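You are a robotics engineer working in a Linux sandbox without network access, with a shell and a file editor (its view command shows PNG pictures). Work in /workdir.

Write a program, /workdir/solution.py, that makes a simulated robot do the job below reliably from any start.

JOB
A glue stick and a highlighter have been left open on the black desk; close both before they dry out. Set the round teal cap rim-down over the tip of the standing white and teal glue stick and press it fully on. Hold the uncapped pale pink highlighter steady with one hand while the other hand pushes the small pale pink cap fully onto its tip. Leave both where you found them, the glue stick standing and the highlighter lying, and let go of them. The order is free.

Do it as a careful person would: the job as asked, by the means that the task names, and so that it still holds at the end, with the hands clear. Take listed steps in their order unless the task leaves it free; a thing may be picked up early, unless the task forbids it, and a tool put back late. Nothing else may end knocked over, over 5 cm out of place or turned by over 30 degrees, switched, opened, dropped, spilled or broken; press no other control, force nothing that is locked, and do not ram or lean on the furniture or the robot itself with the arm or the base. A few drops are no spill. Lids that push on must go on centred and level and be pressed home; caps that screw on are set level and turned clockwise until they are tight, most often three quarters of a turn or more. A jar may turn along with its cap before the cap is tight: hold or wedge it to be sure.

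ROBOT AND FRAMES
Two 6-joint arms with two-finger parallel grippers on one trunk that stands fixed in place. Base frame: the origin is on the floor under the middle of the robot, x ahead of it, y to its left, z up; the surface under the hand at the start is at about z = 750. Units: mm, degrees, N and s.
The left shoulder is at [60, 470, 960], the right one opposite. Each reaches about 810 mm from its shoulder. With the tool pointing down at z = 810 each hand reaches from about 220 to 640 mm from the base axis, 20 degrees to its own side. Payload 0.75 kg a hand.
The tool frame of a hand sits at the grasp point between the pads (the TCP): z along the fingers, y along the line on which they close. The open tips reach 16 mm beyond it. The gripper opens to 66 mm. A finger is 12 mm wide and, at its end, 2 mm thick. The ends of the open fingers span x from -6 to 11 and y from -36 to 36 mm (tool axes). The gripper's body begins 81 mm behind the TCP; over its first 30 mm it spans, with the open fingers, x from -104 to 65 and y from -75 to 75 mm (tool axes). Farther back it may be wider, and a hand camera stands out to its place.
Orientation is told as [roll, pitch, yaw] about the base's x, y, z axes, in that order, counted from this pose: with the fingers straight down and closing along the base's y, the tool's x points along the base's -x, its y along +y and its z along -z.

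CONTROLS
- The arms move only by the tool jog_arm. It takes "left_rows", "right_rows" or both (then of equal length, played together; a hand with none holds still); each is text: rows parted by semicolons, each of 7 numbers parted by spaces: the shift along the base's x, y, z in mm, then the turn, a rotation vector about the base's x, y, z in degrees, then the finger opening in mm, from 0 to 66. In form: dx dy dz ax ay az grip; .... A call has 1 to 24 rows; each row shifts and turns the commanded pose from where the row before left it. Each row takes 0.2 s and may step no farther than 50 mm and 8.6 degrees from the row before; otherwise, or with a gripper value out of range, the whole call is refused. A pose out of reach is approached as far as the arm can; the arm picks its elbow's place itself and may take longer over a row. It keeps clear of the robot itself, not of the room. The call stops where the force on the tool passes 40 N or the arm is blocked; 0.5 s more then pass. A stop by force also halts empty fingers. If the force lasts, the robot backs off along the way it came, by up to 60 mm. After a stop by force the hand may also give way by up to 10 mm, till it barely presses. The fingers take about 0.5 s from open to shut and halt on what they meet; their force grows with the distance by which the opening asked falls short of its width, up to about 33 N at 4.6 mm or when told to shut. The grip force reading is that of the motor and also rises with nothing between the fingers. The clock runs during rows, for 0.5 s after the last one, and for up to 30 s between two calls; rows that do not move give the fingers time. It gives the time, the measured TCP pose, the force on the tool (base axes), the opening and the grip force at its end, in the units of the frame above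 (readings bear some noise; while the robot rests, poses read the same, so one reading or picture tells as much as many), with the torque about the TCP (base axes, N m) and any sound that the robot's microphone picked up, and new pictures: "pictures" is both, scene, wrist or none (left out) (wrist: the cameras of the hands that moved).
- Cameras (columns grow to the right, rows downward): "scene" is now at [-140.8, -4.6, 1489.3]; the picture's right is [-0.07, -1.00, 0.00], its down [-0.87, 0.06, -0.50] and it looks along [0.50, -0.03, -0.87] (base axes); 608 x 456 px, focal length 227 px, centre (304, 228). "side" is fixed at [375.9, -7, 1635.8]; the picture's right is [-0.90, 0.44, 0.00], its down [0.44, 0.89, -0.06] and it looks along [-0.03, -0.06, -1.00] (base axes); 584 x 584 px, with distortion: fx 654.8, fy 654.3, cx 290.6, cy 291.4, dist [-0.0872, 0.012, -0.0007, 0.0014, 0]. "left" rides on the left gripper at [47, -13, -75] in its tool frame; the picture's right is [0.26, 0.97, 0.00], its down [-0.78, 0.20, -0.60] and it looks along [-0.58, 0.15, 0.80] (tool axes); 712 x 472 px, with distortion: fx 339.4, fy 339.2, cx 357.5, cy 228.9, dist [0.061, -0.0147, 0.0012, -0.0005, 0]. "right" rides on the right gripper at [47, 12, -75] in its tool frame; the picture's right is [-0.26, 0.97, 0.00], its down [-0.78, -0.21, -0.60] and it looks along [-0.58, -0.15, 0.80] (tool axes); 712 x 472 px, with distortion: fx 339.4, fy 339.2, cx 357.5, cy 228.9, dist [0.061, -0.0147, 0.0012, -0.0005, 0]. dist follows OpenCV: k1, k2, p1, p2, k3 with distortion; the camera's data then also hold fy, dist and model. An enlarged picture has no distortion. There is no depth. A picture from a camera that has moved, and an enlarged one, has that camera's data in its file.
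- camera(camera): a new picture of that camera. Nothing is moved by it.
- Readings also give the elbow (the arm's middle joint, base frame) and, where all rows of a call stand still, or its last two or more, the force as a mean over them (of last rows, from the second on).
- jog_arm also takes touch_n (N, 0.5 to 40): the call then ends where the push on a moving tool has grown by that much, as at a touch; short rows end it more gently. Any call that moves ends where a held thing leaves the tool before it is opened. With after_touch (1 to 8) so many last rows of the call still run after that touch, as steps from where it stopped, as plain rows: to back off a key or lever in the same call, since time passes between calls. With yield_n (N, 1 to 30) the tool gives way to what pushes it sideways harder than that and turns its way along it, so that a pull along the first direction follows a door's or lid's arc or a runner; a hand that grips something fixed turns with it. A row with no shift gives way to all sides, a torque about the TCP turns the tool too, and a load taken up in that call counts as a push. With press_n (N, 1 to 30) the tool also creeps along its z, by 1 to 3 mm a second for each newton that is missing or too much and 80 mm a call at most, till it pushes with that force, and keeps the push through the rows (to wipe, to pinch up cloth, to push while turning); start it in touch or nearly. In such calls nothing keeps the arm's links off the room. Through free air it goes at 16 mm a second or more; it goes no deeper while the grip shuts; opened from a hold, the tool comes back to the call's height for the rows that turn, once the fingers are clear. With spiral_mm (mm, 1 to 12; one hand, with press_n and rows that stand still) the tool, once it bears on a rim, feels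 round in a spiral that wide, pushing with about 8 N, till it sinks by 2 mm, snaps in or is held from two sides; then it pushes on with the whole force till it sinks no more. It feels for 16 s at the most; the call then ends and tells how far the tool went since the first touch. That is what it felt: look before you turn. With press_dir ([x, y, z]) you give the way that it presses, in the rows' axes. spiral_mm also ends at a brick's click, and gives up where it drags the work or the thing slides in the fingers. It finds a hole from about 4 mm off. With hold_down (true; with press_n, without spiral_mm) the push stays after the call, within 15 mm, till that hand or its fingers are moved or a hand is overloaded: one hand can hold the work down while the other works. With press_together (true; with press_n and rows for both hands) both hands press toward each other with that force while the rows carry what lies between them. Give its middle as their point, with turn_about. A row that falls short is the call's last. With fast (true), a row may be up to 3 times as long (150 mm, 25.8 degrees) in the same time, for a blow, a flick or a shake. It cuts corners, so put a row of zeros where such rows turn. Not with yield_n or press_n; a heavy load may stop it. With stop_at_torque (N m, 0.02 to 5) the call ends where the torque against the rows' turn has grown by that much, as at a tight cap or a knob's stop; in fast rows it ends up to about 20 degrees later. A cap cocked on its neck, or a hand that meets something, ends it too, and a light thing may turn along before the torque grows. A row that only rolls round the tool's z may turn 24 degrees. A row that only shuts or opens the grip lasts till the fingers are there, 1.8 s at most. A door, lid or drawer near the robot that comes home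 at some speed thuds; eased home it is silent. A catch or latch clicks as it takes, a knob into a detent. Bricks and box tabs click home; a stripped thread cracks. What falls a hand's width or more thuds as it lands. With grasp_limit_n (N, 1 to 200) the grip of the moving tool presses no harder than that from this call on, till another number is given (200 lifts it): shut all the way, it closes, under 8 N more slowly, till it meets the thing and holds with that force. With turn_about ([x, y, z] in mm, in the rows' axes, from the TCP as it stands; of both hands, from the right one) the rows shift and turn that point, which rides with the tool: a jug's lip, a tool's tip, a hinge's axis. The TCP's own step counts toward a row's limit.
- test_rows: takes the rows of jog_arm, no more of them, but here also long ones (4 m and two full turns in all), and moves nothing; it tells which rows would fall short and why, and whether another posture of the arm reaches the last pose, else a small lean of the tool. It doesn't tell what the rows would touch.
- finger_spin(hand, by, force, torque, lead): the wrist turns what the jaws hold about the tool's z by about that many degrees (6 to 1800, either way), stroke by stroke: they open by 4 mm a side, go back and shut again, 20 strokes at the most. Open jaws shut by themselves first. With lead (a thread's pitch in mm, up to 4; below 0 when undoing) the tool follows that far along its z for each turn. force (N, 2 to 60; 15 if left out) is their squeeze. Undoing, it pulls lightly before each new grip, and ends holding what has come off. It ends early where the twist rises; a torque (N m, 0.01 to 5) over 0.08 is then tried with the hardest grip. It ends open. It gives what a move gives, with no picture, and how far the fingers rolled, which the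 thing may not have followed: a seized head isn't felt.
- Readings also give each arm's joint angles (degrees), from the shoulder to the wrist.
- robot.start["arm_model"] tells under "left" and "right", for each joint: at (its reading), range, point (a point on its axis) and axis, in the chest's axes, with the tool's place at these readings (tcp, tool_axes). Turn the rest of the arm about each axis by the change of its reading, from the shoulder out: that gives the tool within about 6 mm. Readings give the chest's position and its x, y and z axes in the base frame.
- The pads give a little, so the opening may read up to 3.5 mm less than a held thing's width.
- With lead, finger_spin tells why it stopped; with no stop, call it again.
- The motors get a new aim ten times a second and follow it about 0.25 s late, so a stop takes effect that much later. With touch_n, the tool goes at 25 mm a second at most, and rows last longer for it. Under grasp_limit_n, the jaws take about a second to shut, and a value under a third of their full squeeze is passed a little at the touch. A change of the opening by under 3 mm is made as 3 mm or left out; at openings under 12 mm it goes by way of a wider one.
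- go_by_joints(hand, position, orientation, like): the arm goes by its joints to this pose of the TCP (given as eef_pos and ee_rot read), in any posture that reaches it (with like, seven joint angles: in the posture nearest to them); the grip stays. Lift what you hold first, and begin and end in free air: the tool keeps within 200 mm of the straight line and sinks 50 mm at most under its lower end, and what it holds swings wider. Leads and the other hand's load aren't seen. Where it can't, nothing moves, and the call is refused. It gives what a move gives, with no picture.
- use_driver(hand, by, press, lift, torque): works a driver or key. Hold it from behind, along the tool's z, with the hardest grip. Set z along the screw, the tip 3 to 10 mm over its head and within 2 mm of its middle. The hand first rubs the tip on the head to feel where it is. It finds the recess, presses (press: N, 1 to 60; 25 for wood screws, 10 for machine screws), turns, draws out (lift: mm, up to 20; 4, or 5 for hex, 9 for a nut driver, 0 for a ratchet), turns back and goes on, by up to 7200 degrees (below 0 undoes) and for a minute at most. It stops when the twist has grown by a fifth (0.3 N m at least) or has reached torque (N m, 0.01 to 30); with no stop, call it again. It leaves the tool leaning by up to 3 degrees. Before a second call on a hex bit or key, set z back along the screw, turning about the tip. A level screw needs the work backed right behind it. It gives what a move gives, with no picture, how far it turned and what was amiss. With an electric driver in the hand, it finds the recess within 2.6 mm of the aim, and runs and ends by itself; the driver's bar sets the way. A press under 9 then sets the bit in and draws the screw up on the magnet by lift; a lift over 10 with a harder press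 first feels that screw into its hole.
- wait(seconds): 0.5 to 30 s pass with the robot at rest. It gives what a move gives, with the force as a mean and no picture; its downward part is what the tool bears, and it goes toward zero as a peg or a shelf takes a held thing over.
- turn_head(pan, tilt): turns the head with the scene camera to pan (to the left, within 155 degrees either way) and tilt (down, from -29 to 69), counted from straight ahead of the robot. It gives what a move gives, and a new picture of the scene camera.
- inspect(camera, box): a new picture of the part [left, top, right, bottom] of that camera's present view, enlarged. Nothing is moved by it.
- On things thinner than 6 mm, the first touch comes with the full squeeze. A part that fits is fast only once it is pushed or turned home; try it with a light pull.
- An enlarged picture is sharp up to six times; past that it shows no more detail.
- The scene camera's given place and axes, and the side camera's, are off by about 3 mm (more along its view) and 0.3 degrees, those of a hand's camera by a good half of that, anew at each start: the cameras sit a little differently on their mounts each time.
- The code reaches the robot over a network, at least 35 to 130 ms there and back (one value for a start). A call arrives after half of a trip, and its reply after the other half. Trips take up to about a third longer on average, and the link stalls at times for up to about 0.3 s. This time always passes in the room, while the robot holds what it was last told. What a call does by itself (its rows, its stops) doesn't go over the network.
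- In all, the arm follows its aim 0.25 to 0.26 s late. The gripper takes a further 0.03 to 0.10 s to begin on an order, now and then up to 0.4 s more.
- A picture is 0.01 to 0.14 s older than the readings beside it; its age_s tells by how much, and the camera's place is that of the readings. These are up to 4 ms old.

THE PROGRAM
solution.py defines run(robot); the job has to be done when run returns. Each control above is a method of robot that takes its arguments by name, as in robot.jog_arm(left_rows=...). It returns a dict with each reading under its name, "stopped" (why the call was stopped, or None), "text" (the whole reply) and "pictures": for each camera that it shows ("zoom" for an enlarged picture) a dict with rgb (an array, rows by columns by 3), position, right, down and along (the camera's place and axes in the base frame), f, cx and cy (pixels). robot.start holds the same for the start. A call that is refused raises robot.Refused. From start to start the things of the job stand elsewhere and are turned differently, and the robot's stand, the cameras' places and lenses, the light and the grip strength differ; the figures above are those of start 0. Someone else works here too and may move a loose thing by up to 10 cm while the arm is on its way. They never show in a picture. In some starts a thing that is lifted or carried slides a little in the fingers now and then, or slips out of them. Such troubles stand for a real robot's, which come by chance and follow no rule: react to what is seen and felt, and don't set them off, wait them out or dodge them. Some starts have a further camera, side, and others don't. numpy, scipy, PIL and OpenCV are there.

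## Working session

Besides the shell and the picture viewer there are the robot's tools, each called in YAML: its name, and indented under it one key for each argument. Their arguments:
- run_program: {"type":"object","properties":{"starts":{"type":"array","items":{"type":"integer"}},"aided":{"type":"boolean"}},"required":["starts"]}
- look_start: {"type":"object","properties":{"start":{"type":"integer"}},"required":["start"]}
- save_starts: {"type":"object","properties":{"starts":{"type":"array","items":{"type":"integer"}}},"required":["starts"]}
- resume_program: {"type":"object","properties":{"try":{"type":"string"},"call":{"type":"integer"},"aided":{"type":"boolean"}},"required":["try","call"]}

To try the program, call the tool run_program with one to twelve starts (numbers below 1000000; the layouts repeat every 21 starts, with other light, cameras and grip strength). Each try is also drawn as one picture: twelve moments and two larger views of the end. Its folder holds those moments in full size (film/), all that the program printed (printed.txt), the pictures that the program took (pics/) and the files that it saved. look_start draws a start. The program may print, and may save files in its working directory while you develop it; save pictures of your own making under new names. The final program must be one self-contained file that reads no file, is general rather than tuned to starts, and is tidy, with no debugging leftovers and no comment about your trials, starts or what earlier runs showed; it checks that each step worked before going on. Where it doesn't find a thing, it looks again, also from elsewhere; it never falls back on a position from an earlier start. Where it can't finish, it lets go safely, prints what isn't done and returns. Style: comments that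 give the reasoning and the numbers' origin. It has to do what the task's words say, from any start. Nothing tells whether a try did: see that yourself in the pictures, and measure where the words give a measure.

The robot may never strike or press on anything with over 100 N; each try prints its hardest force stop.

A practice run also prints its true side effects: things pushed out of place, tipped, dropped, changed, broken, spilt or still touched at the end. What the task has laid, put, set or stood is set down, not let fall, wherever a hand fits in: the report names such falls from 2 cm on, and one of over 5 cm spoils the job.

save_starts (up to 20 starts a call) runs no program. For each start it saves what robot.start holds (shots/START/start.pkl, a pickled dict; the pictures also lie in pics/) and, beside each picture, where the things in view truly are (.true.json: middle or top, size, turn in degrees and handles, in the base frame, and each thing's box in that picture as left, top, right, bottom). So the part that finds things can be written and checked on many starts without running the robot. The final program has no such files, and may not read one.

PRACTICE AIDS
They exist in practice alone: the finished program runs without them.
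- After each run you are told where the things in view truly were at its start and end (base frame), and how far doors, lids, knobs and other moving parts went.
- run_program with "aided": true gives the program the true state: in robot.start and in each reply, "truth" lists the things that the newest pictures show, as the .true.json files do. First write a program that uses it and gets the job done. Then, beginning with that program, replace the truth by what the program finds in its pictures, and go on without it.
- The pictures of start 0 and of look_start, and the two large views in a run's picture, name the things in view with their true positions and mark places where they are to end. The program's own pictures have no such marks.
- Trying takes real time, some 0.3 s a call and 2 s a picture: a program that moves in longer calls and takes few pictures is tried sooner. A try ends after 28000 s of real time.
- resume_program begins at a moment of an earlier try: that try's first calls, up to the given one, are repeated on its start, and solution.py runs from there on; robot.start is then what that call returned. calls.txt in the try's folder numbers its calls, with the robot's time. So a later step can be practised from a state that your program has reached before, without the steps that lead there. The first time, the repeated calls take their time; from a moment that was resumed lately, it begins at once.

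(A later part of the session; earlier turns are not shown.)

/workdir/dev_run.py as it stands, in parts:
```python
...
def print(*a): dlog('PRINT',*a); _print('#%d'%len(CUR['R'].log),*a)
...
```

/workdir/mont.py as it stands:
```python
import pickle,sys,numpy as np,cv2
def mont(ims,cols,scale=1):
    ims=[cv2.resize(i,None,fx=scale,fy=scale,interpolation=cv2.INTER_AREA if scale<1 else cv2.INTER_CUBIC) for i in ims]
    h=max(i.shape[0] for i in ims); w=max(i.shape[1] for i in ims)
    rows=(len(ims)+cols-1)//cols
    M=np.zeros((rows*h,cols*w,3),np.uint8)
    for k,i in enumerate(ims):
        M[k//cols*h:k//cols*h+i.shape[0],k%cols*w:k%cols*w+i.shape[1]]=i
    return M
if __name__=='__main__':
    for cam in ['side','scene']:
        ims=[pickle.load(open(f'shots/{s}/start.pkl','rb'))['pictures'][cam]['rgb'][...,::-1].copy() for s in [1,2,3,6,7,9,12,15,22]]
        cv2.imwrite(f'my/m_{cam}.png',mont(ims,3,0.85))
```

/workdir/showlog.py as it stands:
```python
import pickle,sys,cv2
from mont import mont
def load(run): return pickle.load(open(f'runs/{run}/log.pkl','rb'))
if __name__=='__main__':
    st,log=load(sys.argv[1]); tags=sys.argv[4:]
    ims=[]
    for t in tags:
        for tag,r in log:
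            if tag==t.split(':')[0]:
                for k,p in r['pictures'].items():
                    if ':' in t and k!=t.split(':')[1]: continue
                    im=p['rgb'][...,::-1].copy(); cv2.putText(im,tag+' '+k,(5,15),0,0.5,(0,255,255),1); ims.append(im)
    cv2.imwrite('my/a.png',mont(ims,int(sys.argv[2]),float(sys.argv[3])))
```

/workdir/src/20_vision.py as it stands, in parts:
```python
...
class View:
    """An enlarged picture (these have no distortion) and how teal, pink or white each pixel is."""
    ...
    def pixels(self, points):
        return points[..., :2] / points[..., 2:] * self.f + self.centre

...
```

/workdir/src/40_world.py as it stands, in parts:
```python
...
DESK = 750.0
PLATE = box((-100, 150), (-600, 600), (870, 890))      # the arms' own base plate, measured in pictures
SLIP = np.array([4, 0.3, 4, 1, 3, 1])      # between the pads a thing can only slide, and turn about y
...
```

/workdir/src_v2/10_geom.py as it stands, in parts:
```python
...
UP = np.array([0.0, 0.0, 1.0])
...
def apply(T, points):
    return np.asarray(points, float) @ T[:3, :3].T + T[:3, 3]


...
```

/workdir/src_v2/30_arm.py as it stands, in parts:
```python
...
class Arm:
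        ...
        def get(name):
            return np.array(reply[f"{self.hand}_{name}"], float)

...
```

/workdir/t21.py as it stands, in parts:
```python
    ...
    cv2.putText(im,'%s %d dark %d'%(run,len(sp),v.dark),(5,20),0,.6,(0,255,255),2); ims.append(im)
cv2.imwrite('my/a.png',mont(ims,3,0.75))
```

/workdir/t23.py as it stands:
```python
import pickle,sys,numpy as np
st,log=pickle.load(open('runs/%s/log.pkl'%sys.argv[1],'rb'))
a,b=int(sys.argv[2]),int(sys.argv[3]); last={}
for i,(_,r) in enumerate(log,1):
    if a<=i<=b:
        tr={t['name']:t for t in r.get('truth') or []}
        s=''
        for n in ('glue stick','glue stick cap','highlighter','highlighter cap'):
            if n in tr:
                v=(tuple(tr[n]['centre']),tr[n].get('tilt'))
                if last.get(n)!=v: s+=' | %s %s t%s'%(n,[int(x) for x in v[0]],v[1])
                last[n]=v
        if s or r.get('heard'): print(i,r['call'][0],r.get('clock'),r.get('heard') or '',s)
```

run_program:
  starts: [16,17,18,19]
  aided: true

```text
start 16: the program ran to its end; ended at 790 s after 959 calls; force stops 1, the hardest at 40 N; side effects: none; picture: runs/024_start16/film.png
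truly, at the start (base frame, mm): glue stick middle [380.0, 44.0, 791.0], turned 20.0 degrees; highlighter middle [329.0, -81.0, 756.0], turned -45.0 degrees; highlighter cap middle [382.0, -71.0, 768.0], turned -135.0 degrees; glue stick cap middle [488.0, 78.0, 767.0], turned -135.0 degrees; bead bracelet middle [520.0, -200.0, 755.0], turned -135.0 degrees; review notepad middle [443.0, -305.0, 752.0], turned -134.0 degrees; flower ruler middle [513.0, -266.0, 751.0], turned -134.0 degrees; reading sticker middle [574.0, -158.0, 750.0], turned -135.0 degrees; bouquet sticker middle [573.0, -242.0, 750.0], turned -135.0 degrees; blossom note pack middle [626.0, -105.0, 751.0], turned -135.0 degrees; chilli sticker sheet middle [367.0, -395.0, 750.0], its own corners [[345.0, -289.0, 750.0], [260.0, -377.0, 751.0], [389.0, -502.0, 750.0], [474.0, -413.0, 750.0]], 100% lying open; library card sticker middle [612.0, -203.0, 750.0], turned -135.0 degrees; dark rose sticker middle [540.0, -349.0, 750.0], turned -135.0 degrees; cushion sticker middle [511.0, -387.0, 750.0], turned -135.0 degrees; coffee sticker middle [669.0, -146.0, 751.0], turned -135.0 degrees; tube cap middle [351.0, -457.0, 764.0], turned 42.0 degrees
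truly, at the end (base frame, mm): glue stick middle [380.0, 44.0, 791.0], turned 20.0 degrees; highlighter middle [305.0, -66.0, 756.0], turned -24.0 degrees; chilli sticker sheet middle [367.0, -395.0, 750.0], its own corners [[345.0, -289.0, 750.0], [260.0, -377.0, 751.0], [389.0, -502.0, 750.0], [474.0, -413.0, 750.0]], 100% lying open; tube cap middle [351.0, -457.0, 764.0], turned 42.0 degrees; review notepad middle [443.0, -305.0, 752.0], turned -134.0 degrees; eye patch sachet middle [272.0, -463.0, 754.0], turned -130.0 degrees; hand cream tube middle [388.0, -499.0, 760.0], turned 42.0 degrees; cushion sticker middle [511.0, -387.0, 750.0], turned -135.0 degrees; flower ruler middle [513.0, -266.0, 751.0], turned -134.0 degrees; face mask sachet middle [216.0, -533.0, 751.0], turned -133.0 degrees; lip mask sachet middle [359.0, -549.0, 752.0], turned -134.0 degrees; dark rose sticker middle [540.0, -349.0, 750.0], turned -135.0 degrees; bead bracelet middle [520.0, -200.0, 755.0], turned -135.0 degrees; index tab pack middle [487.0, -520.0, 751.0], turned -136.0 degrees; tweezer arm middle [538.0, -443.0, 754.0], turned to -0.0 degrees (shut 0.0, open 3.0); tweezers middle [539.0, -449.0, 751.0], turned -42.0 degrees
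truly, parts that move: tweezer arm turns from 0 (shut) to 3 (open) degrees: -0 at the start, -0 to -0 on the way, -0 at the end
#32 Beginning anew: the teal cap slipped out of the left hand.
#76 Beginning anew: the teal cap slipped out of the left hand.
#190 Beginning anew: the glue stick is not where it was.
#268 Beginning anew: the glue stick is not where it was.
#327 Beginning anew: the left arm was stopped: stopped in row 1 (left hand): the force on the tool passed its limit at 40 N (the readings are from after the stop); the commanded pose is now the measured one.
#383 Beginning anew: the glue stick is not where it was.
#457 Beginning anew: the glue stick is not where it was.
#522 Beginning anew: the pink cap slipped out of the left hand.
#571 Beginning anew: the right hand missed the pink cap.
#615 Beginning anew: the pink cap is not where it was.
#659 Beginning anew: the pink cap is not where it was.
#722 Beginning anew: the right hand missed the pink cap.
#777 Beginning anew: the pink cap slipped out of the left hand.
#957 Not done: the glue stick is not closed.
#957 Not done: the highlighter is not closed.
real 1288s cpu 320s

start 17: the program ran to its end; ended at 1308 s after 1458 calls; force stops 0; side effects: none; picture: runs/024_start17/film.png
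truly, at the start (base frame, mm): glue stick middle [358.0, 13.0, 791.0], turned 108.0 degrees; highlighter middle [329.0, -81.0, 756.0], turned -45.0 degrees; highlighter cap middle [382.0, -71.0, 768.0], turned -135.0 degrees; bead bracelet middle [520.0, -200.0, 755.0], turned -135.0 degrees; review notepad middle [443.0, -305.0, 752.0], turned -134.0 degrees; glue stick cap middle [488.0, 78.0, 767.0], turned -135.0 degrees; flower ruler middle [513.0, -266.0, 751.0], turned -134.0 degrees; reading sticker middle [574.0, -158.0, 750.0], turned -135.0 degrees; bouquet sticker middle [573.0, -241.0, 750.0], turned -135.0 degrees; chilli sticker sheet middle [367.0, -395.0, 750.0], its own corners [[345.0, -289.0, 750.0], [260.0, -377.0, 751.0], [389.0, -501.0, 750.0], [474.0, -413.0, 750.0]], 100% lying open; blossom note pack middle [626.0, -104.0, 751.0], turned -135.0 degrees; library card sticker middle [613.0, -203.0, 750.0], turned -135.0 degrees; dark rose sticker middle [540.0, -349.0, 750.0], turned -135.0 degrees; cushion sticker middle [511.0, -387.0, 750.0], turned -135.0 degrees; tube cap middle [351.0, -457.0, 764.0], turned 42.0 degrees; coffee sticker middle [669.0, -146.0, 751.0], turned -135.0 degrees
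truly, at the end (base frame, mm): glue stick middle [358.0, 13.0, 791.0], turned 108.0 degrees; highlighter middle [325.0, -81.0, 756.0], turned -44.0 degrees; chilli sticker sheet middle [367.0, -395.0, 750.0], its own corners [[345.0, -289.0, 750.0], [260.0, -377.0, 751.0], [389.0, -501.0, 750.0], [474.0, -413.0, 750.0]], 100% lying open; tube cap middle [351.0, -457.0, 764.0], turned 42.0 degrees; eye patch sachet middle [272.0, -463.0, 754.0], turned -130.0 degrees; review notepad middle [443.0, -305.0, 752.0], turned -134.0 degrees; hand cream tube middle [388.0, -499.0, 760.0], turned 42.0 degrees; cushion sticker middle [511.0, -387.0, 750.0], turned -135.0 degrees; flower ruler middle [513.0, -266.0, 751.0], turned -134.0 degrees; face mask sachet middle [216.0, -533.0, 751.0], turned -133.0 degrees; lip mask sachet middle [359.0, -549.0, 752.0], turned -134.0 degrees; dark rose sticker middle [540.0, -349.0, 750.0], turned -135.0 degrees; bead bracelet middle [520.0, -200.0, 755.0], turned -135.0 degrees; index tab pack middle [487.0, -520.0, 751.0], turned -136.0 degrees; tweezer arm middle [538.0, -443.0, 754.0], turned to -0.0 degrees (shut 0.0, open 3.0); tweezers middle [540.0, -449.0, 751.0], turned -42.0 degrees
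truly, parts that move: tweezer arm turns from 0 (shut) to 3 (open) degrees: -0 at the start, -0 to -0 on the way, -0 at the end; ink pad lid turns from 0 (shut) to 180 (open) degrees: 180 at the start, 180 to 180 on the way, 180 at the end
#42 Beginning anew: the teal cap slipped out of the left hand.
#88 Beginning anew: the teal cap slipped out of the left hand.
#148 Beginning anew: the glue stick is not where it was.
#224 Beginning anew: the glue stick is not where it was.
#298 Beginning anew: the glue stick is not where it was.
#379 Beginning anew: the glue stick is not where it was.
#455 Beginning anew: the glue stick is not where it was.
#531 Beginning anew: the glue stick is not where it was.
#598 Beginning anew: the pink cap slipped out of the right hand.
#655 Beginning anew: the pink cap slipped out of the right hand.
#918 Beginning anew: the highlighter is not where it was.
#1073 Beginning anew: the highlighter is not where it was.
#1229 Beginning anew: the highlighter is not where it was.
#1381 Beginning anew: the highlighter is not where it was.
#1454 Not done: the glue stick is not closed.
#1454 Not done: the highlighter is not closed.
real 1965s cpu 313s

start 18: the program ran to its end; ended at 907 s after 907 calls; force stops 83, the hardest at 72 N; side effects: highlighter/cap on the floor; picture: runs/024_start18/film.png
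truly, at the start (base frame, mm): glue stick middle [375.0, 18.0, 791.0], turned -151.0 degrees; highlighter middle [364.0, -116.0, 756.0], turned -45.0 degrees; highlighter cap middle [417.0, -106.0, 768.0], turned -135.0 degrees; glue stick cap middle [523.0, 43.0, 767.0], turned -135.0 degrees; review notepad middle [479.0, -340.0, 752.0], turned -134.0 degrees; bead bracelet middle [556.0, -236.0, 755.0], turned -135.0 degrees; flower ruler middle [548.0, -302.0, 751.0], turned -134.0 degrees; chilli sticker sheet middle [402.0, -430.0, 750.0], its own corners [[381.0, -324.0, 750.0], [295.0, -413.0, 751.0], [424.0, -537.0, 750.0], [510.0, -448.0, 750.0]], 100% lying open; reading sticker middle [610.0, -193.0, 750.0], turned -135.0 degrees; bouquet sticker middle [608.0, -277.0, 750.0], turned -135.0 degrees; tube cap middle [387.0, -492.0, 764.0], turned 42.0 degrees; dark rose sticker middle [576.0, -384.0, 750.0], turned -135.0 degrees; cushion sticker middle [547.0, -422.0, 750.0], turned -135.0 degrees; library card sticker middle [648.0, -238.0, 750.0], turned -135.0 degrees; eye patch sachet middle [307.0, -498.0, 754.0], turned -130.0 degrees; blossom note pack middle [662.0, -140.0, 751.0], turned -135.0 degrees
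truly, at the end (base frame, mm): glue stick middle [375.0, 18.0, 791.0], turned -151.0 degrees; highlighter middle [365.0, -114.0, 756.0], turned -45.0 degrees; chilli sticker sheet middle [402.0, -430.0, 750.0], its own corners [[381.0, -324.0, 750.0], [295.0, -413.0, 751.0], [424.0, -537.0, 750.0], [510.0, -448.0, 750.0]], 100% lying open; tube cap middle [387.0, -492.0, 764.0], turned 42.0 degrees; eye patch sachet middle [307.0, -498.0, 754.0], turned -130.0 degrees; review notepad middle [479.0, -340.0, 752.0], turned -134.0 degrees; glue stick cap middle [564.0, 128.0, 762.0], turned -169.0 degrees; bead bracelet middle [556.0, -236.0, 755.0], turned -135.0 degrees; hand cream tube middle [424.0, -534.0, 760.0], turned 42.0 degrees; reading sticker middle [610.0, -193.0, 750.0], turned -135.0 degrees; flower ruler middle [548.0, -302.0, 751.0], turned -134.0 degrees; face mask sachet middle [251.0, -568.0, 751.0], turned -133.0 degrees; cushion sticker middle [547.0, -422.0, 750.0], turned -135.0 degrees; blossom note pack middle [662.0, -140.0, 751.0], turned -135.0 degrees; lip mask sachet middle [394.0, -584.0, 752.0], turned -134.0 degrees; dark rose sticker middle [576.0, -384.0, 750.0], turned -135.0 degrees
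truly, parts that move: tweezer arm turns from 0 (shut) to 3 (open) degrees: -0 at the start, -0 to -0 on the way, -0 at the end
the readings are from after the stop); the commanded pose is now the measured one.
#897 While letting go: the left arm was stopped: stopped in row 4 (left hand): the force on the tool passed its limit at 50 N (the readings are from after the stop); the commanded pose is now the measured one.
#898 While letting go: the left arm was stopped: stopped in row 4 (left hand): the force on the tool passed its limit at 49 N (the readings are from after the stop); the commanded pose is now the measured one.
#899 While letting go: the left arm was stopped: stopped in row 4 (left hand): the force on the tool passed its limit at 42 N (the readings are from after the stop); the commanded pose is now the measured one.
#900 Beginning anew: the left arm was stopped: stopped in row 4 (left hand): the force on the tool passed its limit at 50 N (the readings are from after the stop); the commanded pose is now the measured one.
#901 While letting go: the left arm was stopped: stopped in row 4 (left hand): the force on the tool passed its limit at 51 N (the readings are from after the stop); the commanded pose is now the measured one.
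#902 While letting go: the left arm was stopped: stopped in row 4 (left hand): the force on the tool passed its limit at 44 N (the readings are from after the stop); the commanded pose is now the measured one.
#903 While letting go: the left arm was stopped: stopped in row 4 (left hand): the force on the tool passed its limit at 46 N (the readings are from after the stop); the commanded pose is now the measured one.
#904 Beginning anew: the left arm was stopped: stopped in row 4 (left hand): the force on the tool passed its limit at 47 N (the readings are from after the stop); the commanded pose is now the measured one.
#905 While letting go: the left arm was stopped: stopped in row 4 (left hand): the force on the tool passed its limit at 46 N (the readings are from after the stop); the commanded pose is now the measured one.
#906 While letting go: the left arm was stopped: stopped in row 4 (left hand): the force on the tool passed its limit at 72 N (the readings are from after the stop); the commanded pose is now the measured one.
#907 While letting go: the left arm was stopped: stopped in row 4 (left hand): the force on the tool passed its limit at 60 N (the readings are from after the stop); the commanded pose is now the measured one.
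#907 Not done: the glue stick is not closed.
#907 Not done: the highlighter is not closed.
real 1393s cpu 299s

start 19: the program ran to its end; ended at 1024 s after 1043 calls; force stops 1, the hardest at 44 N; side effects: none; picture: runs/024_start19/film.png
truly, at the start (base frame, mm): glue stick middle [445.0, 59.0, 791.0], turned -36.0 degrees; highlighter middle [364.0, -116.0, 756.0], turned -45.0 degrees; glue stick cap middle [523.0, 42.0, 767.0], turned -135.0 degrees; highlighter cap middle [417.0, -106.0, 768.0], turned -135.0 degrees
truly, at the end (base frame, mm): glue stick middle [448.0, 58.0, 791.0], turned -35.0 degrees; highlighter middle [359.0, -131.0, 756.0], turned -45.0 degrees; chilli sticker sheet middle [402.0, -430.0, 750.0], its own corners [[381.0, -324.0, 750.0], [295.0, -413.0, 751.0], [424.0, -537.0, 750.0], [510.0, -448.0, 750.0]], 100% lying open; tube cap middle [387.0, -492.0, 764.0], turned 42.0 degrees; eye patch sachet middle [307.0, -498.0, 754.0], turned -130.0 degrees; review notepad middle [478.0, -340.0, 752.0], turned -134.0 degrees; hand cream tube middle [424.0, -534.0, 760.0], turned 42.0 degrees; glue stick cap middle [448.0, 58.0, 830.0], turned 44.0 degrees; face mask sachet middle [251.0, -568.0, 751.0], turned -133.0 degrees; flower ruler middle [548.0, -302.0, 751.0], turned -134.0 degrees; cushion sticker middle [547.0, -422.0, 750.0], turned -135.0 degrees; bead bracelet middle [556.0, -236.0, 755.0], turned -135.0 degrees; lip mask sachet middle [394.0, -584.0, 752.0], turned -134.0 degrees; dark rose sticker middle [576.0, -384.0, 750.0], turned -135.0 degrees; index tab pack middle [522.0, -556.0, 751.0], turned -136.0 degrees; tweezer arm middle [574.0, -479.0, 754.0], turned to -0.0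 degrees (shut 0.0, open 3.0)
truly, parts that move: tweezer arm turns from 0 (shut) to 3 (open) degrees: -0 at the start, -0 to -0 on the way, -0 at the end; ink pad lid turns from 0 (shut) to 180 (open) degrees: 180 at the start, 180 to 180 on the way, 180 at the end
#36 Beginning anew: the teal cap slipped out of the right hand.
#83 Beginning anew: the teal cap slipped out of the left hand.
#212 Beginning anew: the pink cap slipped out of the left hand.
#214 While letting go: the left arm was stopped: stopped (left hand): the force on the tool passed its limit at 44 N (the readings are from after the stop); the commanded pose is now the measured one.
#256 Beginning anew: the pink cap slipped out of the right hand.
#414 Beginning anew: the highlighter is not where it was.
#531 Beginning anew: the highlighter slipped out of the right hand.
#692 Beginning anew: the pink cap does not snap home.
#836 Beginning anew: the highlighter is not where it was.
#972 Beginning anew: the highlighter is not where it was.
#1037 Not done: the highlighter is not closed.
real 1508s cpu 198s
```

```bash
cd /workdir; cat > t26.py <<'E'
from devlib import *
ims=[]
for run in sys.argv[1:]:
    st,log=load(run); seen=[]
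    for k,(_,r) in enumerate(log,1):
        if 'end' in r:
            rnd,C,z,val=r['end']; v=View(r['pictures']['zoom']); key=np.r_[C[:3,3],rnd]
            if any(np.linalg.norm(key-s)<6 for s in seen): continue
            seen.append(key)
            u=v.pixels(apply(C,UP*17)); h=30*v.f/apply(C,UP*17)[2]
            M=np.array([[60/h,0,60-u[0]*60/h],[0,60/h,60-u[1]*60/h]])
            im=cv2.warpAffine(v.rgb[...,::-1].astype(np.uint8),M,(120,120),flags=cv2.INTER_CUBIC)
            cv2.putText(im,'%s %d %.2f'%(run[-2:],k,val),(1,11),0,0.4,(0,255,255),1); ims.append(im)
print(len(ims)); cv2.imwrite('my/a.png',mont(ims[:80],10,1.0))
E
python3 t26.py 024_start16 024_start17 024_start18 024_start19
```

```text
73
```

View /workdir/my/a.png

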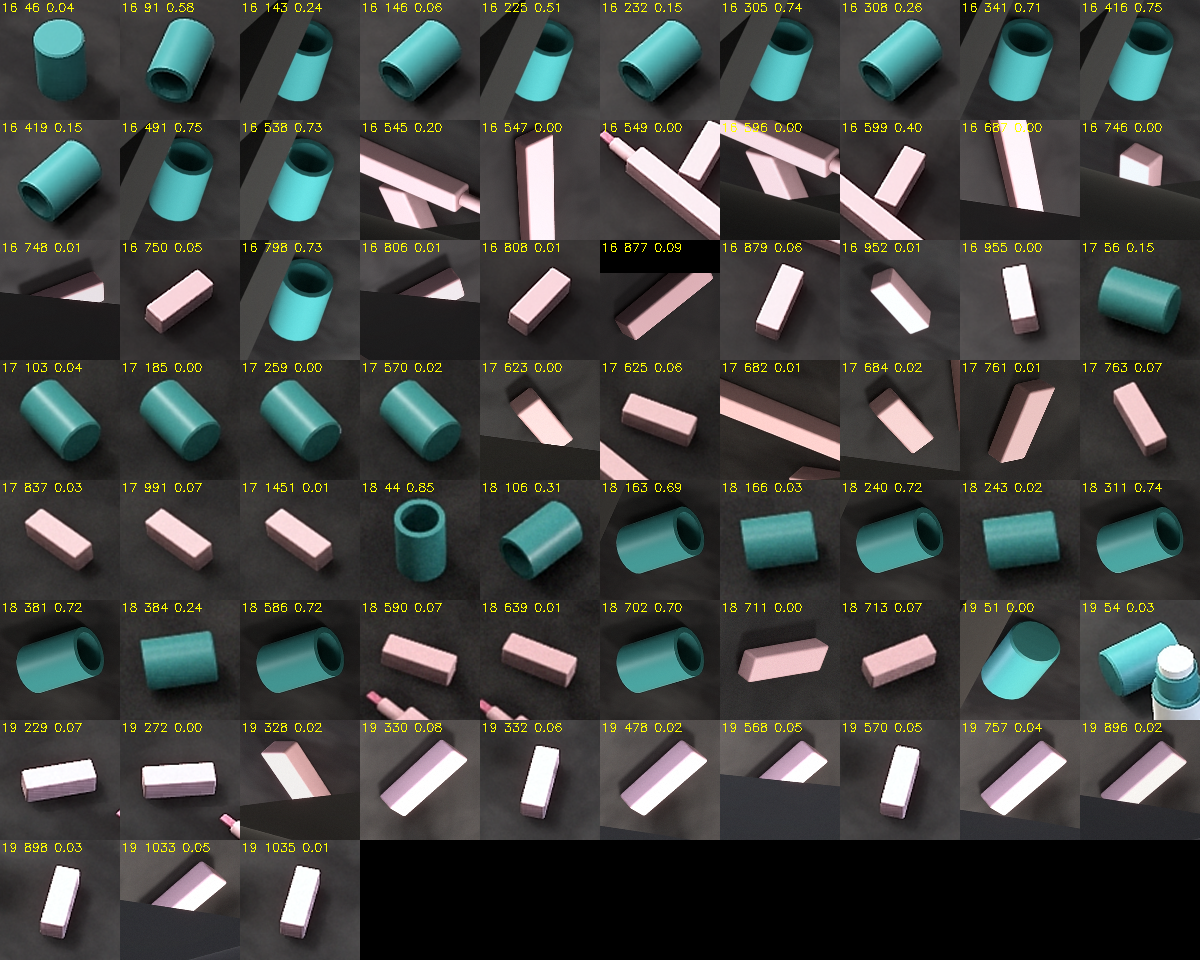

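```bash
cd /workdir; grep -n " r pink cap" runs/023_start12/dev.txt | head -3 | cut -c1-80;  grep " r pink cap" runs/023_start13/dev.txt | head -3 | cut -c1-80; python3 - <<'E'
from devlib import *
ims=[]
for run in ('023_start12','023_start13','024_start19'):
    st,log=load(run); n=0
    for k,(_,r) in enumerate(log,1):
        f=[f for f in r.get('fits',[]) if f['thing']=='pink cap' and f['held'] and f['cam']!='scene' and (f['cam']!=f['held'] or run[2]=='4') and len(r['fits'])>1]
        if f and n<(1 if run[2]=='3' else 60):
            n+=1
            if run[2]=='4' and n%9!=1: continue
            im=r['pictures']['zoom']['rgb'][...,::-1].copy(); cv2.putText(im,'%s #%d %s'%(run,k,f[0]['cam']),(5,22),0,0.8,(0,255,255),2); ims.append(im)
cv2.imwrite('my/a.png',mont(ims[:9],3,0.6))
E
```

```text
212:#161     r pink cap    ok 0.96 n50 [ 0.9  1.7 -0.3] [0.3 0.9 1. ] doubt [2.5
220:#165     r pink cap    ok 0.89 n96 [-0.2  0.3  0.6] [ 0.4 -1.   0.6] doubt [
#217     r pink cap    ok 0.86 n88 [ 0.  -1.7 -0.2] [ 0.5  1.5 -0.7] doubt [1.9 
#220     r pink cap    ok 0.85 n58 [ 0.2 -0.2 -0.2] [-0.   1.1 -0.3] doubt [1.  
```

View /workdir/my/a.png

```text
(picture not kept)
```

```bash
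cd /workdir; show(){ cut -c1-175 runs/$1/dev.txt | sed 's/  */ /g' | awk -F'[# ]' -v a=$2 -v b=$3 '$2>=a && $2<=b' | grep -v RIM; }; show 024_start17 135 148; echo; grep -n "PRINT" runs/024_start18/dev.txt | cut -c1-110 | head -14
```

```text
#135 l teal cap ok 0.93 n187 [-0.3 -1.1 -2. ] [ 0.6 -2.3 -1.8] doubt [2.2 2. ] err [ 1.4 -1.3 -0.6] tilt 90
#135 > cap_on left glue stick
#135 > bring left
#135 > travel left
#136 l go [456.1 41. 844.7] err [-0.4 0. -7.5 0.6 0.6 -0.1] F [-1.5 1.7 -8.8] gap 25.2 
#138 l go [400.8 63.6 908.2] err [ 3.5 -3.6 13.6 -0.8 -0.9 0.4] F [ 10.2 -12.7 -6. ] gap 24.8 
#140 l swung [341.1 85.5 968.7] q [ 39.5 18.6 132.4 -38.9 -66.8 15.5] off [ 0.3 0.3 -0.4 0.2 -1.5 0.8] t 124.6
#140 > watch
#141 s glue stick ok 0.81 n228 [ 0. -0.1 -0. ] [ 0.3 -1.8 -2.4] doubt [1.3 0.2] err [ 1.6 -1.8 -0. ] tilt 0
#142 s highlighter ok 0.96 n280 [ 0. -0. -0.8] [-0.7 -0.1 0.3] doubt [1.3 0.3] err [ 1.8 -1.4 0. ] tilt 90
#143 s pink cap ok 0.94 n70 [-0. 0. -0.4] [-0.3 -0.5 -0.8] doubt [1.3 3.1] err [ 1.6 -1.2 -0.1] tilt 0
#144 l teal cap ok 0.67 n187 [-0. -0.1 1.4] [-0.4 0.3 0.3] doubt [0.9 0.8] err [ 1.7 -2.7 -0.5] tilt 3
#145 l go [336.5 97.4 882.9] err [-1.5 3.2 -0.9 -0.1 0.4 -0.1] F [-7.7 4.7 9.4] gap 23.9 
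#146 l go [337.7 96.1 882.1] err [-0.3 1.9 -1.7 0. 0.4 0.3] F [-5.9 6.7 4.5] gap 23.5 
#147 l teal cap ok 0.77 n184 [ 0.5 -1.4 -1.4] [-0. -2.4 -1.6] doubt [0.9 0.9] err [ 1.2 -2.6 -2.4] tilt 1
#147 l glue stick NO 0.00 n0 [0. 0. 0.] [0. 0. 0.] doubt [24.6 3.7] err [ 1.6 -1.8 -0. ] tilt 0
#148 l teal cap ok 0.80 n184 [ 0. -0.2 -0.2] [ 0.2 -2.7 -1.9] doubt [0.5 0.8] err [ 1.1 -2.5 -2.5] tilt 1
#148 l glue stick NO 0.00 n0 [0. 0. 0.] [0. 0. 0.] doubt [37.3 5.7] err [ 1.6 -1.8 -0. ] tilt 0
#148 PRINT Beginning anew: the glue stick is not where it was.
#148 > recover
#148 > put_back left
#148 > bring left
#148 > travel left

37:#31 PRINT Beginning anew: the teal cap slipped out of the left hand.
249:#206 PRINT Beginning anew: the glue stick is not where it was.
338:#278 PRINT Beginning anew: the glue stick is not where it was.
425:#347 PRINT Beginning anew: the glue stick is not where it was.
519:#424 PRINT Beginning anew: the glue stick is not where it was.
609:#496 PRINT Beginning anew: the glue stick is not where it was.
689:#562 PRINT Beginning anew: the pink cap slipped out of the left hand.
757:#613 PRINT Beginning anew: the pink cap slipped out of the right hand.
969:#786 PRINT Beginning anew: the highlighter is not where it was.
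1013:#823 PRINT While letting go: the left arm was stopped: stopped in row 7 (left hand): the force on the too
1018:#824 PRINT While letting go: the left arm was stopped: stopped in row 3 (left hand): the force on the too
1023:#825 PRINT While letting go: the pink cap slipped out of the left hand.
1026:#826 PRINT Beginning anew: the left arm was stopped: stopped in row 4 (left hand): the force on the tool 
1031:#828 PRINT While letting go: the left arm was stopped: stopped in row 4 (left hand): the force on the too
```

```bash
cd /workdir; cat > show.sh <<'E'
#!/bin/bash
cut -c1-175 /workdir/runs/$1/dev.txt | sed 's/  */ /g' | awk -F'[# ]' -v a=$2 -v b=$3 '$2>=a && $2<=b' | grep -v RIM
E
chmod +x show.sh; ./show.sh 024_start18 805 829 | cut -c1-150; python3 - <<'E'
import pickle
st,log=pickle.load(open('runs/024_start18/log.pkl','rb'))
for i in list(range(818,829))+[906]:
    r=log[i-1][1]
    if 'clock' in r: print(i,r['call'][0],r['left_eef_pos'],r['left_ee_rot'],r['left_joint angles'],'F',r['left_contact_force'],'elbow',r['left_elbow'])
print(log[822][1]['call']); print(log[825][1]['call'])
E
```

```text
#805 r go [386.2 -94.5 770. ] err [ 1. 1. 3.3 0.5 -0.2 -0.1] F [2.6 1.8 7.8] gap 10.8 
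#806 r go [386.1 -94.6 767.2] err [ 0.9 0.8 5.5 0.4 -0.1 0. ] F [ -8. -10.9 12.8] gap 10.8 
#807 r go [387.5 -93.2 767. ] err [ 2.3 2.3 10.4 0.8 -0.5 0. ] F [-10.3 -12.6 17.7] gap 10.8 
#808 r go [387.6 -93. 767. ] err [ 2.4 2.5 3. 0.8 -0.5 0. ] F [ 2.9 2.2 10.1] gap 10.8 
#808 > let_go right
#809 r grip 32.0 gap 31.7 0.0
#810 r go [385.6 -97. 811.2] err [ 1.9 1.1 -3. 0.1 -0. 0. ] F [-0.1 1. -8.7] gap 31.7 
#810 > travel right
#811 r go [387.5 -95.4 833.5] err [ 1.8 1.6 2.3 0.2 -0.1 0.1] F [ 0. 1.4 -9.3] gap 31.7 
#813 r swung [ 306.9 -322.6 1011.4] q [ 31.4 -19.1 118.6 -2.2 70.6 -2.4] off [-1. -0.7 1.7 2.8 -2.1 2.8] t 785.6
#813 > put_back left
#813 > bring left
#813 > travel left
#814 l go [517.7 157.7 891. ] err [ 3.4 -1.2 -4.4 0. 0.4 -0. ] F [-0.9 0.6 -8.6] gap 10.8 
#816 l swung [308.9 -90. 927.9] q [66. 62.8 11.2 -0. 96.3 -0.6] off [ 0. 0.9 -1.5 0. 1.6 -0.1] t 790.6
#816 > watch
#817 s glue stick ok 0.82 n207 [-0. -0.1 0.1] [0.2 0.5 0.7] doubt [0.7 0.1] err [-2.7 -4.4 -0. ] tilt 0
#818 s highlighter ok 0.96 n238 [ 0.4 2.1 -3.1] [-3. 0.4 0.3] doubt [21. 4.8] err [-3.6 -4.3 1.1] tilt 90
#819 s teal cap NO 0.00 n0 [0. 0. 0.] [0. 0. 0.] doubt [0.9 0.3] err [-2.9 -6. 0.6] tilt 90
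#821 l pink cap ok 0.64 n137 [ 0.2 -1.2 2.1] [-1. -0.2 0.6] doubt [1. 1.2] err [-3. -0.7 2.8] tilt 78
#821 > lower left
#822 l go [260.8 16.6 771.3] err [-43.8 107. -24.9 35.4 14.2 -0.5] F [ 4.3 -9.3 2.9] gap 10.8 
#823 !! None stopped in row 7 (left hand): the force on the tool passed its limit at 47 N (the readings are from after the stop); the commanded pose i
#823 PRINT While letting go: the left arm was stopped: stopped in row 7 (left hand): the force on the tool passed its limit at 47 N (the readings are 
#823 > put_back left
#823 > bring left
#823 > travel left
#824 !! None stopped in row 3 (left hand): the force on the tool passed its limit at 48 N (the readings are from after the stop); the commanded pose i
#824 PRINT While letting go: the left arm was stopped: stopped in row 3 (left hand): the force on the tool passed its limit at 48 N (the readings are 
#824 > put_back left
#824 > bring left
#824 > travel left
#825 !! thud stopped in row 3 (left hand): the force on the tool passed its limit at 64 N (the readings are from after the stop); the commanded pose i
#825 PRINT While letting go: the pink cap slipped out of the left hand.
#825 > travel left
#826 !! None stopped in row 4 (left hand): the force on the tool passed its limit at 49 N (the readings are from after the stop); the commanded pose i
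#826 PRINT Beginning anew: the left arm was stopped: stopped in row 4 (left hand): the force on the tool passed its limit at 49 N (the readings are fr
#826 > recover
#827 l grip 45 gap 44.2 0.0
#827 > travel left
#828 !! None stopped in row 4 (left hand): the force on the tool passed its limit at 50 N (the readings are from after the stop); the commanded pose i
#828 PRINT While letting go: the left arm was stopped: stopped in row 4 (left hand): the force on the tool passed its limit at 50 N (the readings are 
#828 > travel left
#829 !! None stopped in row 3 (left hand): the force on the tool passed its limit at 48 N (the readings are from after the stop); the commanded pose i
#829 PRINT While letting go: the left arm was stopped: stopped in row 3 (left hand): the force on the tool passed its limit at 48 N (the readings are 
#829 > travel left
822 jog_arm [262.0, 15.0, 771.4] [-0.2, 29.5, -66.9] [66.2, 70.2, 0.0, 31.4, -0.2, 107.9, -0.7] F [4.3, -9.3, 2.9] elbow [182.1, 193.0, 1006.0]
823 jog_arm [273.7, -18.3, 764.5] [-1.3, 16.4, -65.6] [65.9, 65.9, 0.0, 37.9, 1.4, 92.6, 0.3] F [-3.3, 6.9, 2.5] elbow [182.1, 198.0, 1028.0]
824 jog_arm [269.4, -20.0, 759.4] [-1.6, 14.5, -64.9] [66.1, 63.8, 0.0, 43.0, 1.9, 87.7, 1.0] F [-5.3, 11.3, 0.1] elbow [180.2, 200.0, 1038.9]
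825 jog_arm [270.8, -27.2, 767.1] [-1.9, 11.6, -64.5] [66.2, 61.9, 0.0, 44.7, 2.3, 85.0, 1.4] F [-1.3, 3.3, 2.8] elbow [178.0, 201.8, 1049.0]
826 jog_arm [269.0, -23.6, 761.9] [-2.2, 9.0, -64.5] [66.1, 58.4, 0.0, 52.5, 2.5, 78.0, 1.1] F [-7.6, 16.5, 1.7] elbow [176.2, 208.0, 1066.0]
827 jog_arm [254.0, -27.9, 761.4] [-3.1, 9.3, -65.5] [67.5, 58.3, 0.0, 52.9, 3.5, 78.1, 1.2] F [-0.4, -16.5, 2.6] elbow [169.9, 204.8, 1066.8]
828 jog_arm [253.7, -30.2, 764.4] [-3.0, 5.8, -62.0] [67.5, 55.2, 0.0, 58.3, 3.8, 72.1, 4.3] F [-7.7, 17.5, 2.8] elbow [167.0, 211.0, 1082.2]
906 jog_arm [282.5, -43.3, 743.9] [-91.7, -23.2, 1.7] [55.1, 66.2, 0.0, 97.6, 145.2, 78.1, -104.1] F [-5.8, 11.9, 2.0] elbow [231.0, 225.0, 1026.9]
('jog_arm', {'left_rows': '6.419 -12.983 3.630 -4.463 -1.685 0.214 0.000;6.300 -12.976 3.641 -4.452 -1.715 0.135 0.000;5.490 -13.285 3.649 -4.418 -1.802 -0.015 0.000;5.479 -13.247 3.655 -4.424 -1.784 0.036 0.000;5.470 -13.216 3.660 -4.426 -1.777 0.054 0.000;5.465 -13.189 3.664 -4.426 -1.777 0.054 0.000;5.462 -13.167 3.668 -4.426 -1.777 0.055 0.000;5.462 -13.149 3.670 -4.426 -1.778 0.056 0.000'})
('jog_arm', {'left_rows': '8.608 -21.272 10.078 -7.263 -2.969 0.065 0.000;8.608 -21.272 10.078 -7.263 -2.969 0.065 0.000;8.608 -21.272 10.078 -7.263 -2.969 0.065 0.000;8.608 -21.272 10.078 -7.263 -2.969 0.065 0.000;8.608 -21.272 10.078 -7.263 -2.969 0.065 0.000;-0.099 0.289 13.289 0.002 -0.006 0.004 0.000;-0.125 0.264 13.292 -0.001 0.002 0.000 0.000'})
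```

View /workdir/runs/024_start18/film/11.png

```text
The path /workdir/runs/024_start18/film/11.png does not exist. Please provide a valid path.
```

```bash
cd /workdir; awk -F'[# ]' '$2>=655 && $2<=692' runs/024_start19/dev.txt | sed 's/  */ /g' | grep -E " go |RIM|pink cap" | grep -v "^#[0-9]* r " | cut -c1-150 | tail -42; python3 t23.py 024_start19 672 692; echo; ./show.sh 024_start19 205 215 | cut -c1-150
```

```text
#663 l RIM [-0.4 1.4 28.5] tilt [0.1 0.3]
#665 l go [429.5 -41.6 947.9] err [ 0.5 0.2 -1.4 0.2 0.2 -0.2] F [-9.3 14.6 3. ] gap 11.0 rim [ 0.4 -0.1 29.5] 
#666 l go [429.8 -42. 949.1] err [ 0.7 -0.2 -0.2 -0. -0. 0. ] F [-4.8 11.4 1.9] gap 11.0 rim [ 0.3 -0.7 30.8] 
#667 l pink cap ok 0.93 n118 [ 0. -0.1 0.3] [-0.1 -0.4 -0.2] doubt [0.3 0.7] err [ 5.1 -10.8 3.7] tilt 1
#667 l RIM [ 1.1 -0.1 28.3] tilt [-0.2 0.2]
#669 l go [429.8 -43.2 944.7] err [ 0.2 -1.3 0. 0.2 -0.2 -0. ] F [ 1.6 -0.3 5.6] gap 11.0 rim [-0.7 -1. 26.4] 
#670 l pink cap ok 0.92 n117 [ 0. -0.1 0.2] [-0.1 -0.3 -0.2] doubt [0.2 0.6] err [ 5.3 -10.3 3.1] tilt 0
#670 l RIM [ 0. 0.4 25. ] tilt [0.3 0.4]
#671 l go [430.6 -42.8 938.3] err [-0.5 -0.5 -1.3 -0.1 0.1 0.1] F [ 0.2 -2.8 4.2] gap 11.0 rim [-0.8 0.1 19.7] 
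#672 l pink cap ok 0.94 n120 [-0. -0.1 0.3] [-0.3 -0.2 -0.2] doubt [0.2 0.6] err [ 5.8 -10.9 4.1] tilt 1
#672 l RIM [ 0.2 0.3 17.4] tilt [ 0.3 -0. ]
#673 l go [430.5 -42.1 930.3] err [-0.5 0.2 -2. 0.5 0.5 -0.1] F [-4.5 7.2 6.3] gap 11.0 rim [-0.3 0.8 11.3] 
#674 l pink cap ok 0.91 n117 [-0. -0.1 0.3] [-0.3 -0.2 -0.2] doubt [0.2 0.5] err [ 5.6 -11. 3.3] tilt 2
#674 l RIM [1.2 1.4 9. ] tilt [-0.3 -1.3]
#675 l go [431.3 -42.5 926. ] err [ 0.7 -0.3 2.2 -0.3 -0.1 -0.1] F [-1.9 4.6 5.8] gap 11.0 rim [ 0.1 -0.8 7.2] 
#676 l pink cap ok 0.89 n119 [ 0. -0.1 0.2] [-0.2 -0.3 -0.1] doubt [0.2 0.5] err [ 5.7 -9.5 2.4] tilt 0
#676 l RIM [ 1. -0.9 6.5] tilt [0.4 0.5]
#677 l go [429.8 -43.1 919.6] err [-1. -1. -1.7 0.1 -0.1 -0.2] F [ 1.1 -2.3 4.4] gap 11.0 rim [-1.4 0.1 0.8] 
#678 l pink cap ok 0.93 n99 [ 0. -0.1 0.1] [-0.2 -0. -0.1] doubt [0.2 0.5] err [ 5.9 -10.1 3.6] tilt 1
#678 l RIM [-0.4 0.7 -1.8] tilt [-0.2 -0.2]
#679 l go [430.3 -40.9 915.1] err [-0.5 1.2 -3.9 0.3 0.3 0.1] F [ 1.3 -2.9 4.3] gap 11.0 rim [ 0.6 1.4 -4. ] push [ 0. -0. -5.]
#680 l pink cap ok 0.83 n98 [0.1 0. 0. ] [ 0.1 -0.3 0. ] doubt [0.2 0.5] err [ 6.4 -10.9 2.9] tilt 1
#680 l RIM [ 1.9 2. -8.1] tilt [-0.4 -0.8]
#681 l go [425.8 -40.2 905. ] err [ -4.9 2. -14. 1.4 1.7 -0.5] F [ 3.8 -5.3 -1.6] gap 11.0 rim [ -1.7 6.1 -14.5] push [-0. -0.1 -9. ]
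#682 l pink cap ok 0.77 n72 [0.3 0.8 0.4] [ 0.2 -0.3 0.7] doubt [0.2 0.5] err [ 5.7 -11. 2. ] tilt 3
#682 l RIM [ -1.6 7.6 -17.5] tilt [ 0.4 -3. ]
#683 l go [423.7 -38. 900.3] err [ -6.6 4.5 -19.4 1.9 3. -0.6] F [ 1.9 -1.4 5.9] gap 11.0 rim [ -1.3 9.9 -20. ] push [ 0.1 -0.1 -13. ]
#684 l pink cap ok 0.86 n120 [-0.1 0.5 -1.1] [-0.5 0. 0.2] doubt [0.2 0.5] err [ 4.5 -10.5 0.9] tilt 3
#684 l RIM [ 0.4 11.7 -18.1] tilt [-1.1 -4.3]
#685 l go [418.8 -31.8 860.7] err [-11.5 10.8 -55. 5. 5.4 -0.9] F [0.9 0. 5.9] gap 11.0 push [ 0.1 -0.6 -17. ]
#686 l pink cap ok 0.92 n118 [-0. -0.1 0.2] [ 0.1 -0.4 -0.2] doubt [0.2 0.5] err [ 3. -10.6 -0.3] tilt 6
#686 l RIM [ 3.4 23. -57.2] tilt [ 1.1 -8. ]
#687 l go [417. -31.4 859.6] err [-12.6 11.8 -55.1 5.2 6.2 -0.6] F [1. 0.3 0.5] gap 11.0 push [ 0.7 -0.7 -21. ]
#688 l pink cap ok 0.92 n117 [-0. -0.1 0.2] [ 0.1 -0.4 -0.2] doubt [0.2 0.5] err [ 3.9 -9.9 -0.2] tilt 6
#688 l RIM [ 2.8 22.3 -55.2] tilt [-0.3 -4.6]
#689 l go [414.6 -26.3 846.2] err [-16.1 17.7 -69.4 6.2 7.3 -1. ] F [-2. 1.3 -1.2] gap 11.0 push [ 0.2 -0.3 -25. ]
#690 l pink cap ok 0.91 n136 [-0.1 0.4 -0.9] [-0.8 0.4 0.2] doubt [0.2 0.4] err [ 3.7 -10.9 2.6] tilt 11
#690 l RIM [ 4.6 30.6 -71.9] tilt [-0.2 -9.7]
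#691 l go [412.8 -26.3 844.5] err [-18.1 18.1 -71. 6.5 7.9 -0.8] F [-0.1 2.9 5.2] gap 11.0 push [ 0.4 -0.4 -29. ]
#692 l pink cap ok 0.89 n136 [-0.1 0.4 -0.8] [-0.8 0.4 0.2] doubt [0.2 0.4] err [ 3.8 -10.4 2. ] tilt 11
#692 l RIM [ 3.9 32.8 -73.9] tilt [ -0.1 -10.3]
#692 PRINT Beginning anew: the pink cap does not snap home.
672 inspect None   | glue stick [448, 58, 791] t0 | glue stick cap [448, 58, 830] t0 | highlighter [446, -47, 832] t1 | highlighter cap [435, -39, 922] t1
673 jog_arm 651.7   | highlighter cap [435, -38, 915] t2
675 jog_arm 653.5   | highlighter [446, -47, 833] t1 | highlighter cap [436, -40, 912] t0
677 jog_arm 655.1   | highlighter cap [434, -40, 905] t0
678 inspect None   | highlighter cap [434, -40, 904] t1
679 jog_arm 657.0   | highlighter cap [434, -38, 900] t1
680 inspect None   | highlighter cap [434, -37, 898] t1
681 jog_arm 659.2   | highlighter cap [430, -36, 891] t3
683 jog_arm 661.0   | highlighter cap [429, -34, 887] t3
685 jog_arm 663.7   | highlighter [446, -47, 834] t1 | highlighter cap [425, -27, 848] t6
686 inspect None   | highlighter cap [425, -27, 847] t6
687 jog_arm 665.4   | highlighter cap [423, -27, 847] t6
689 jog_arm 667.1   | highlighter cap [420, -21, 830] t11
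691 jog_arm 668.9   | highlighter cap [418, -21, 829] t11

#205 l go [ 414.7 -109.3 779.9] err [-0. -1.7 0.1 -0. -0.1 0. ] F [ 5.9 -9.6 -5.1] gap 31.8 
#206 l pink cap ok 0.95 n162 [ 0.3 -0.1 -0.5] [ 0. 0.3 -0.1] doubt [3.2 0.8] err [-1.6 -2.3 -0.1] tilt 0
#207 l grip 0 gap 11.0 23.6
#208 l pink cap ok 0.87 n149 [-2.2 1.2 0.5] [ 0.2 -0.5 0.2] doubt [2.1 2. ] err [-2.4 -1.4 -0.8] tilt 0
#208 > stand_by left
#208 > travel left
#209 l go [ 415.7 -109.8 870.1] err [ 1. -1.2 -8.4 0.8 0.3 0.1] F [-0.4 0.3 -8.2] gap 11.0 
#210 l go [390.7 -72.3 835.6] err [-25. 37.6 3.7 -2. 0.2 -0.8] F [-10.6 21.7 0.5] gap 11.0 
#210 DROP pink cap [385.4 -58. 810.8]
#211 l grip 21.0 gap 21.0 0.1
#212 PRINT Beginning anew: the pink cap slipped out of the left hand.
#212 > recover
#213 l grip 45 gap 45.0 0.1
#213 > travel left
#214 !! None stopped (left hand): the force on the tool passed its limit at 44 N (the readings are from after the stop); the commanded pose is now the
#214 PRINT While letting go: the left arm was stopped: stopped (left hand): the force on the tool passed its limit at 44 N (the readings are from afte
#214 > travel left
```

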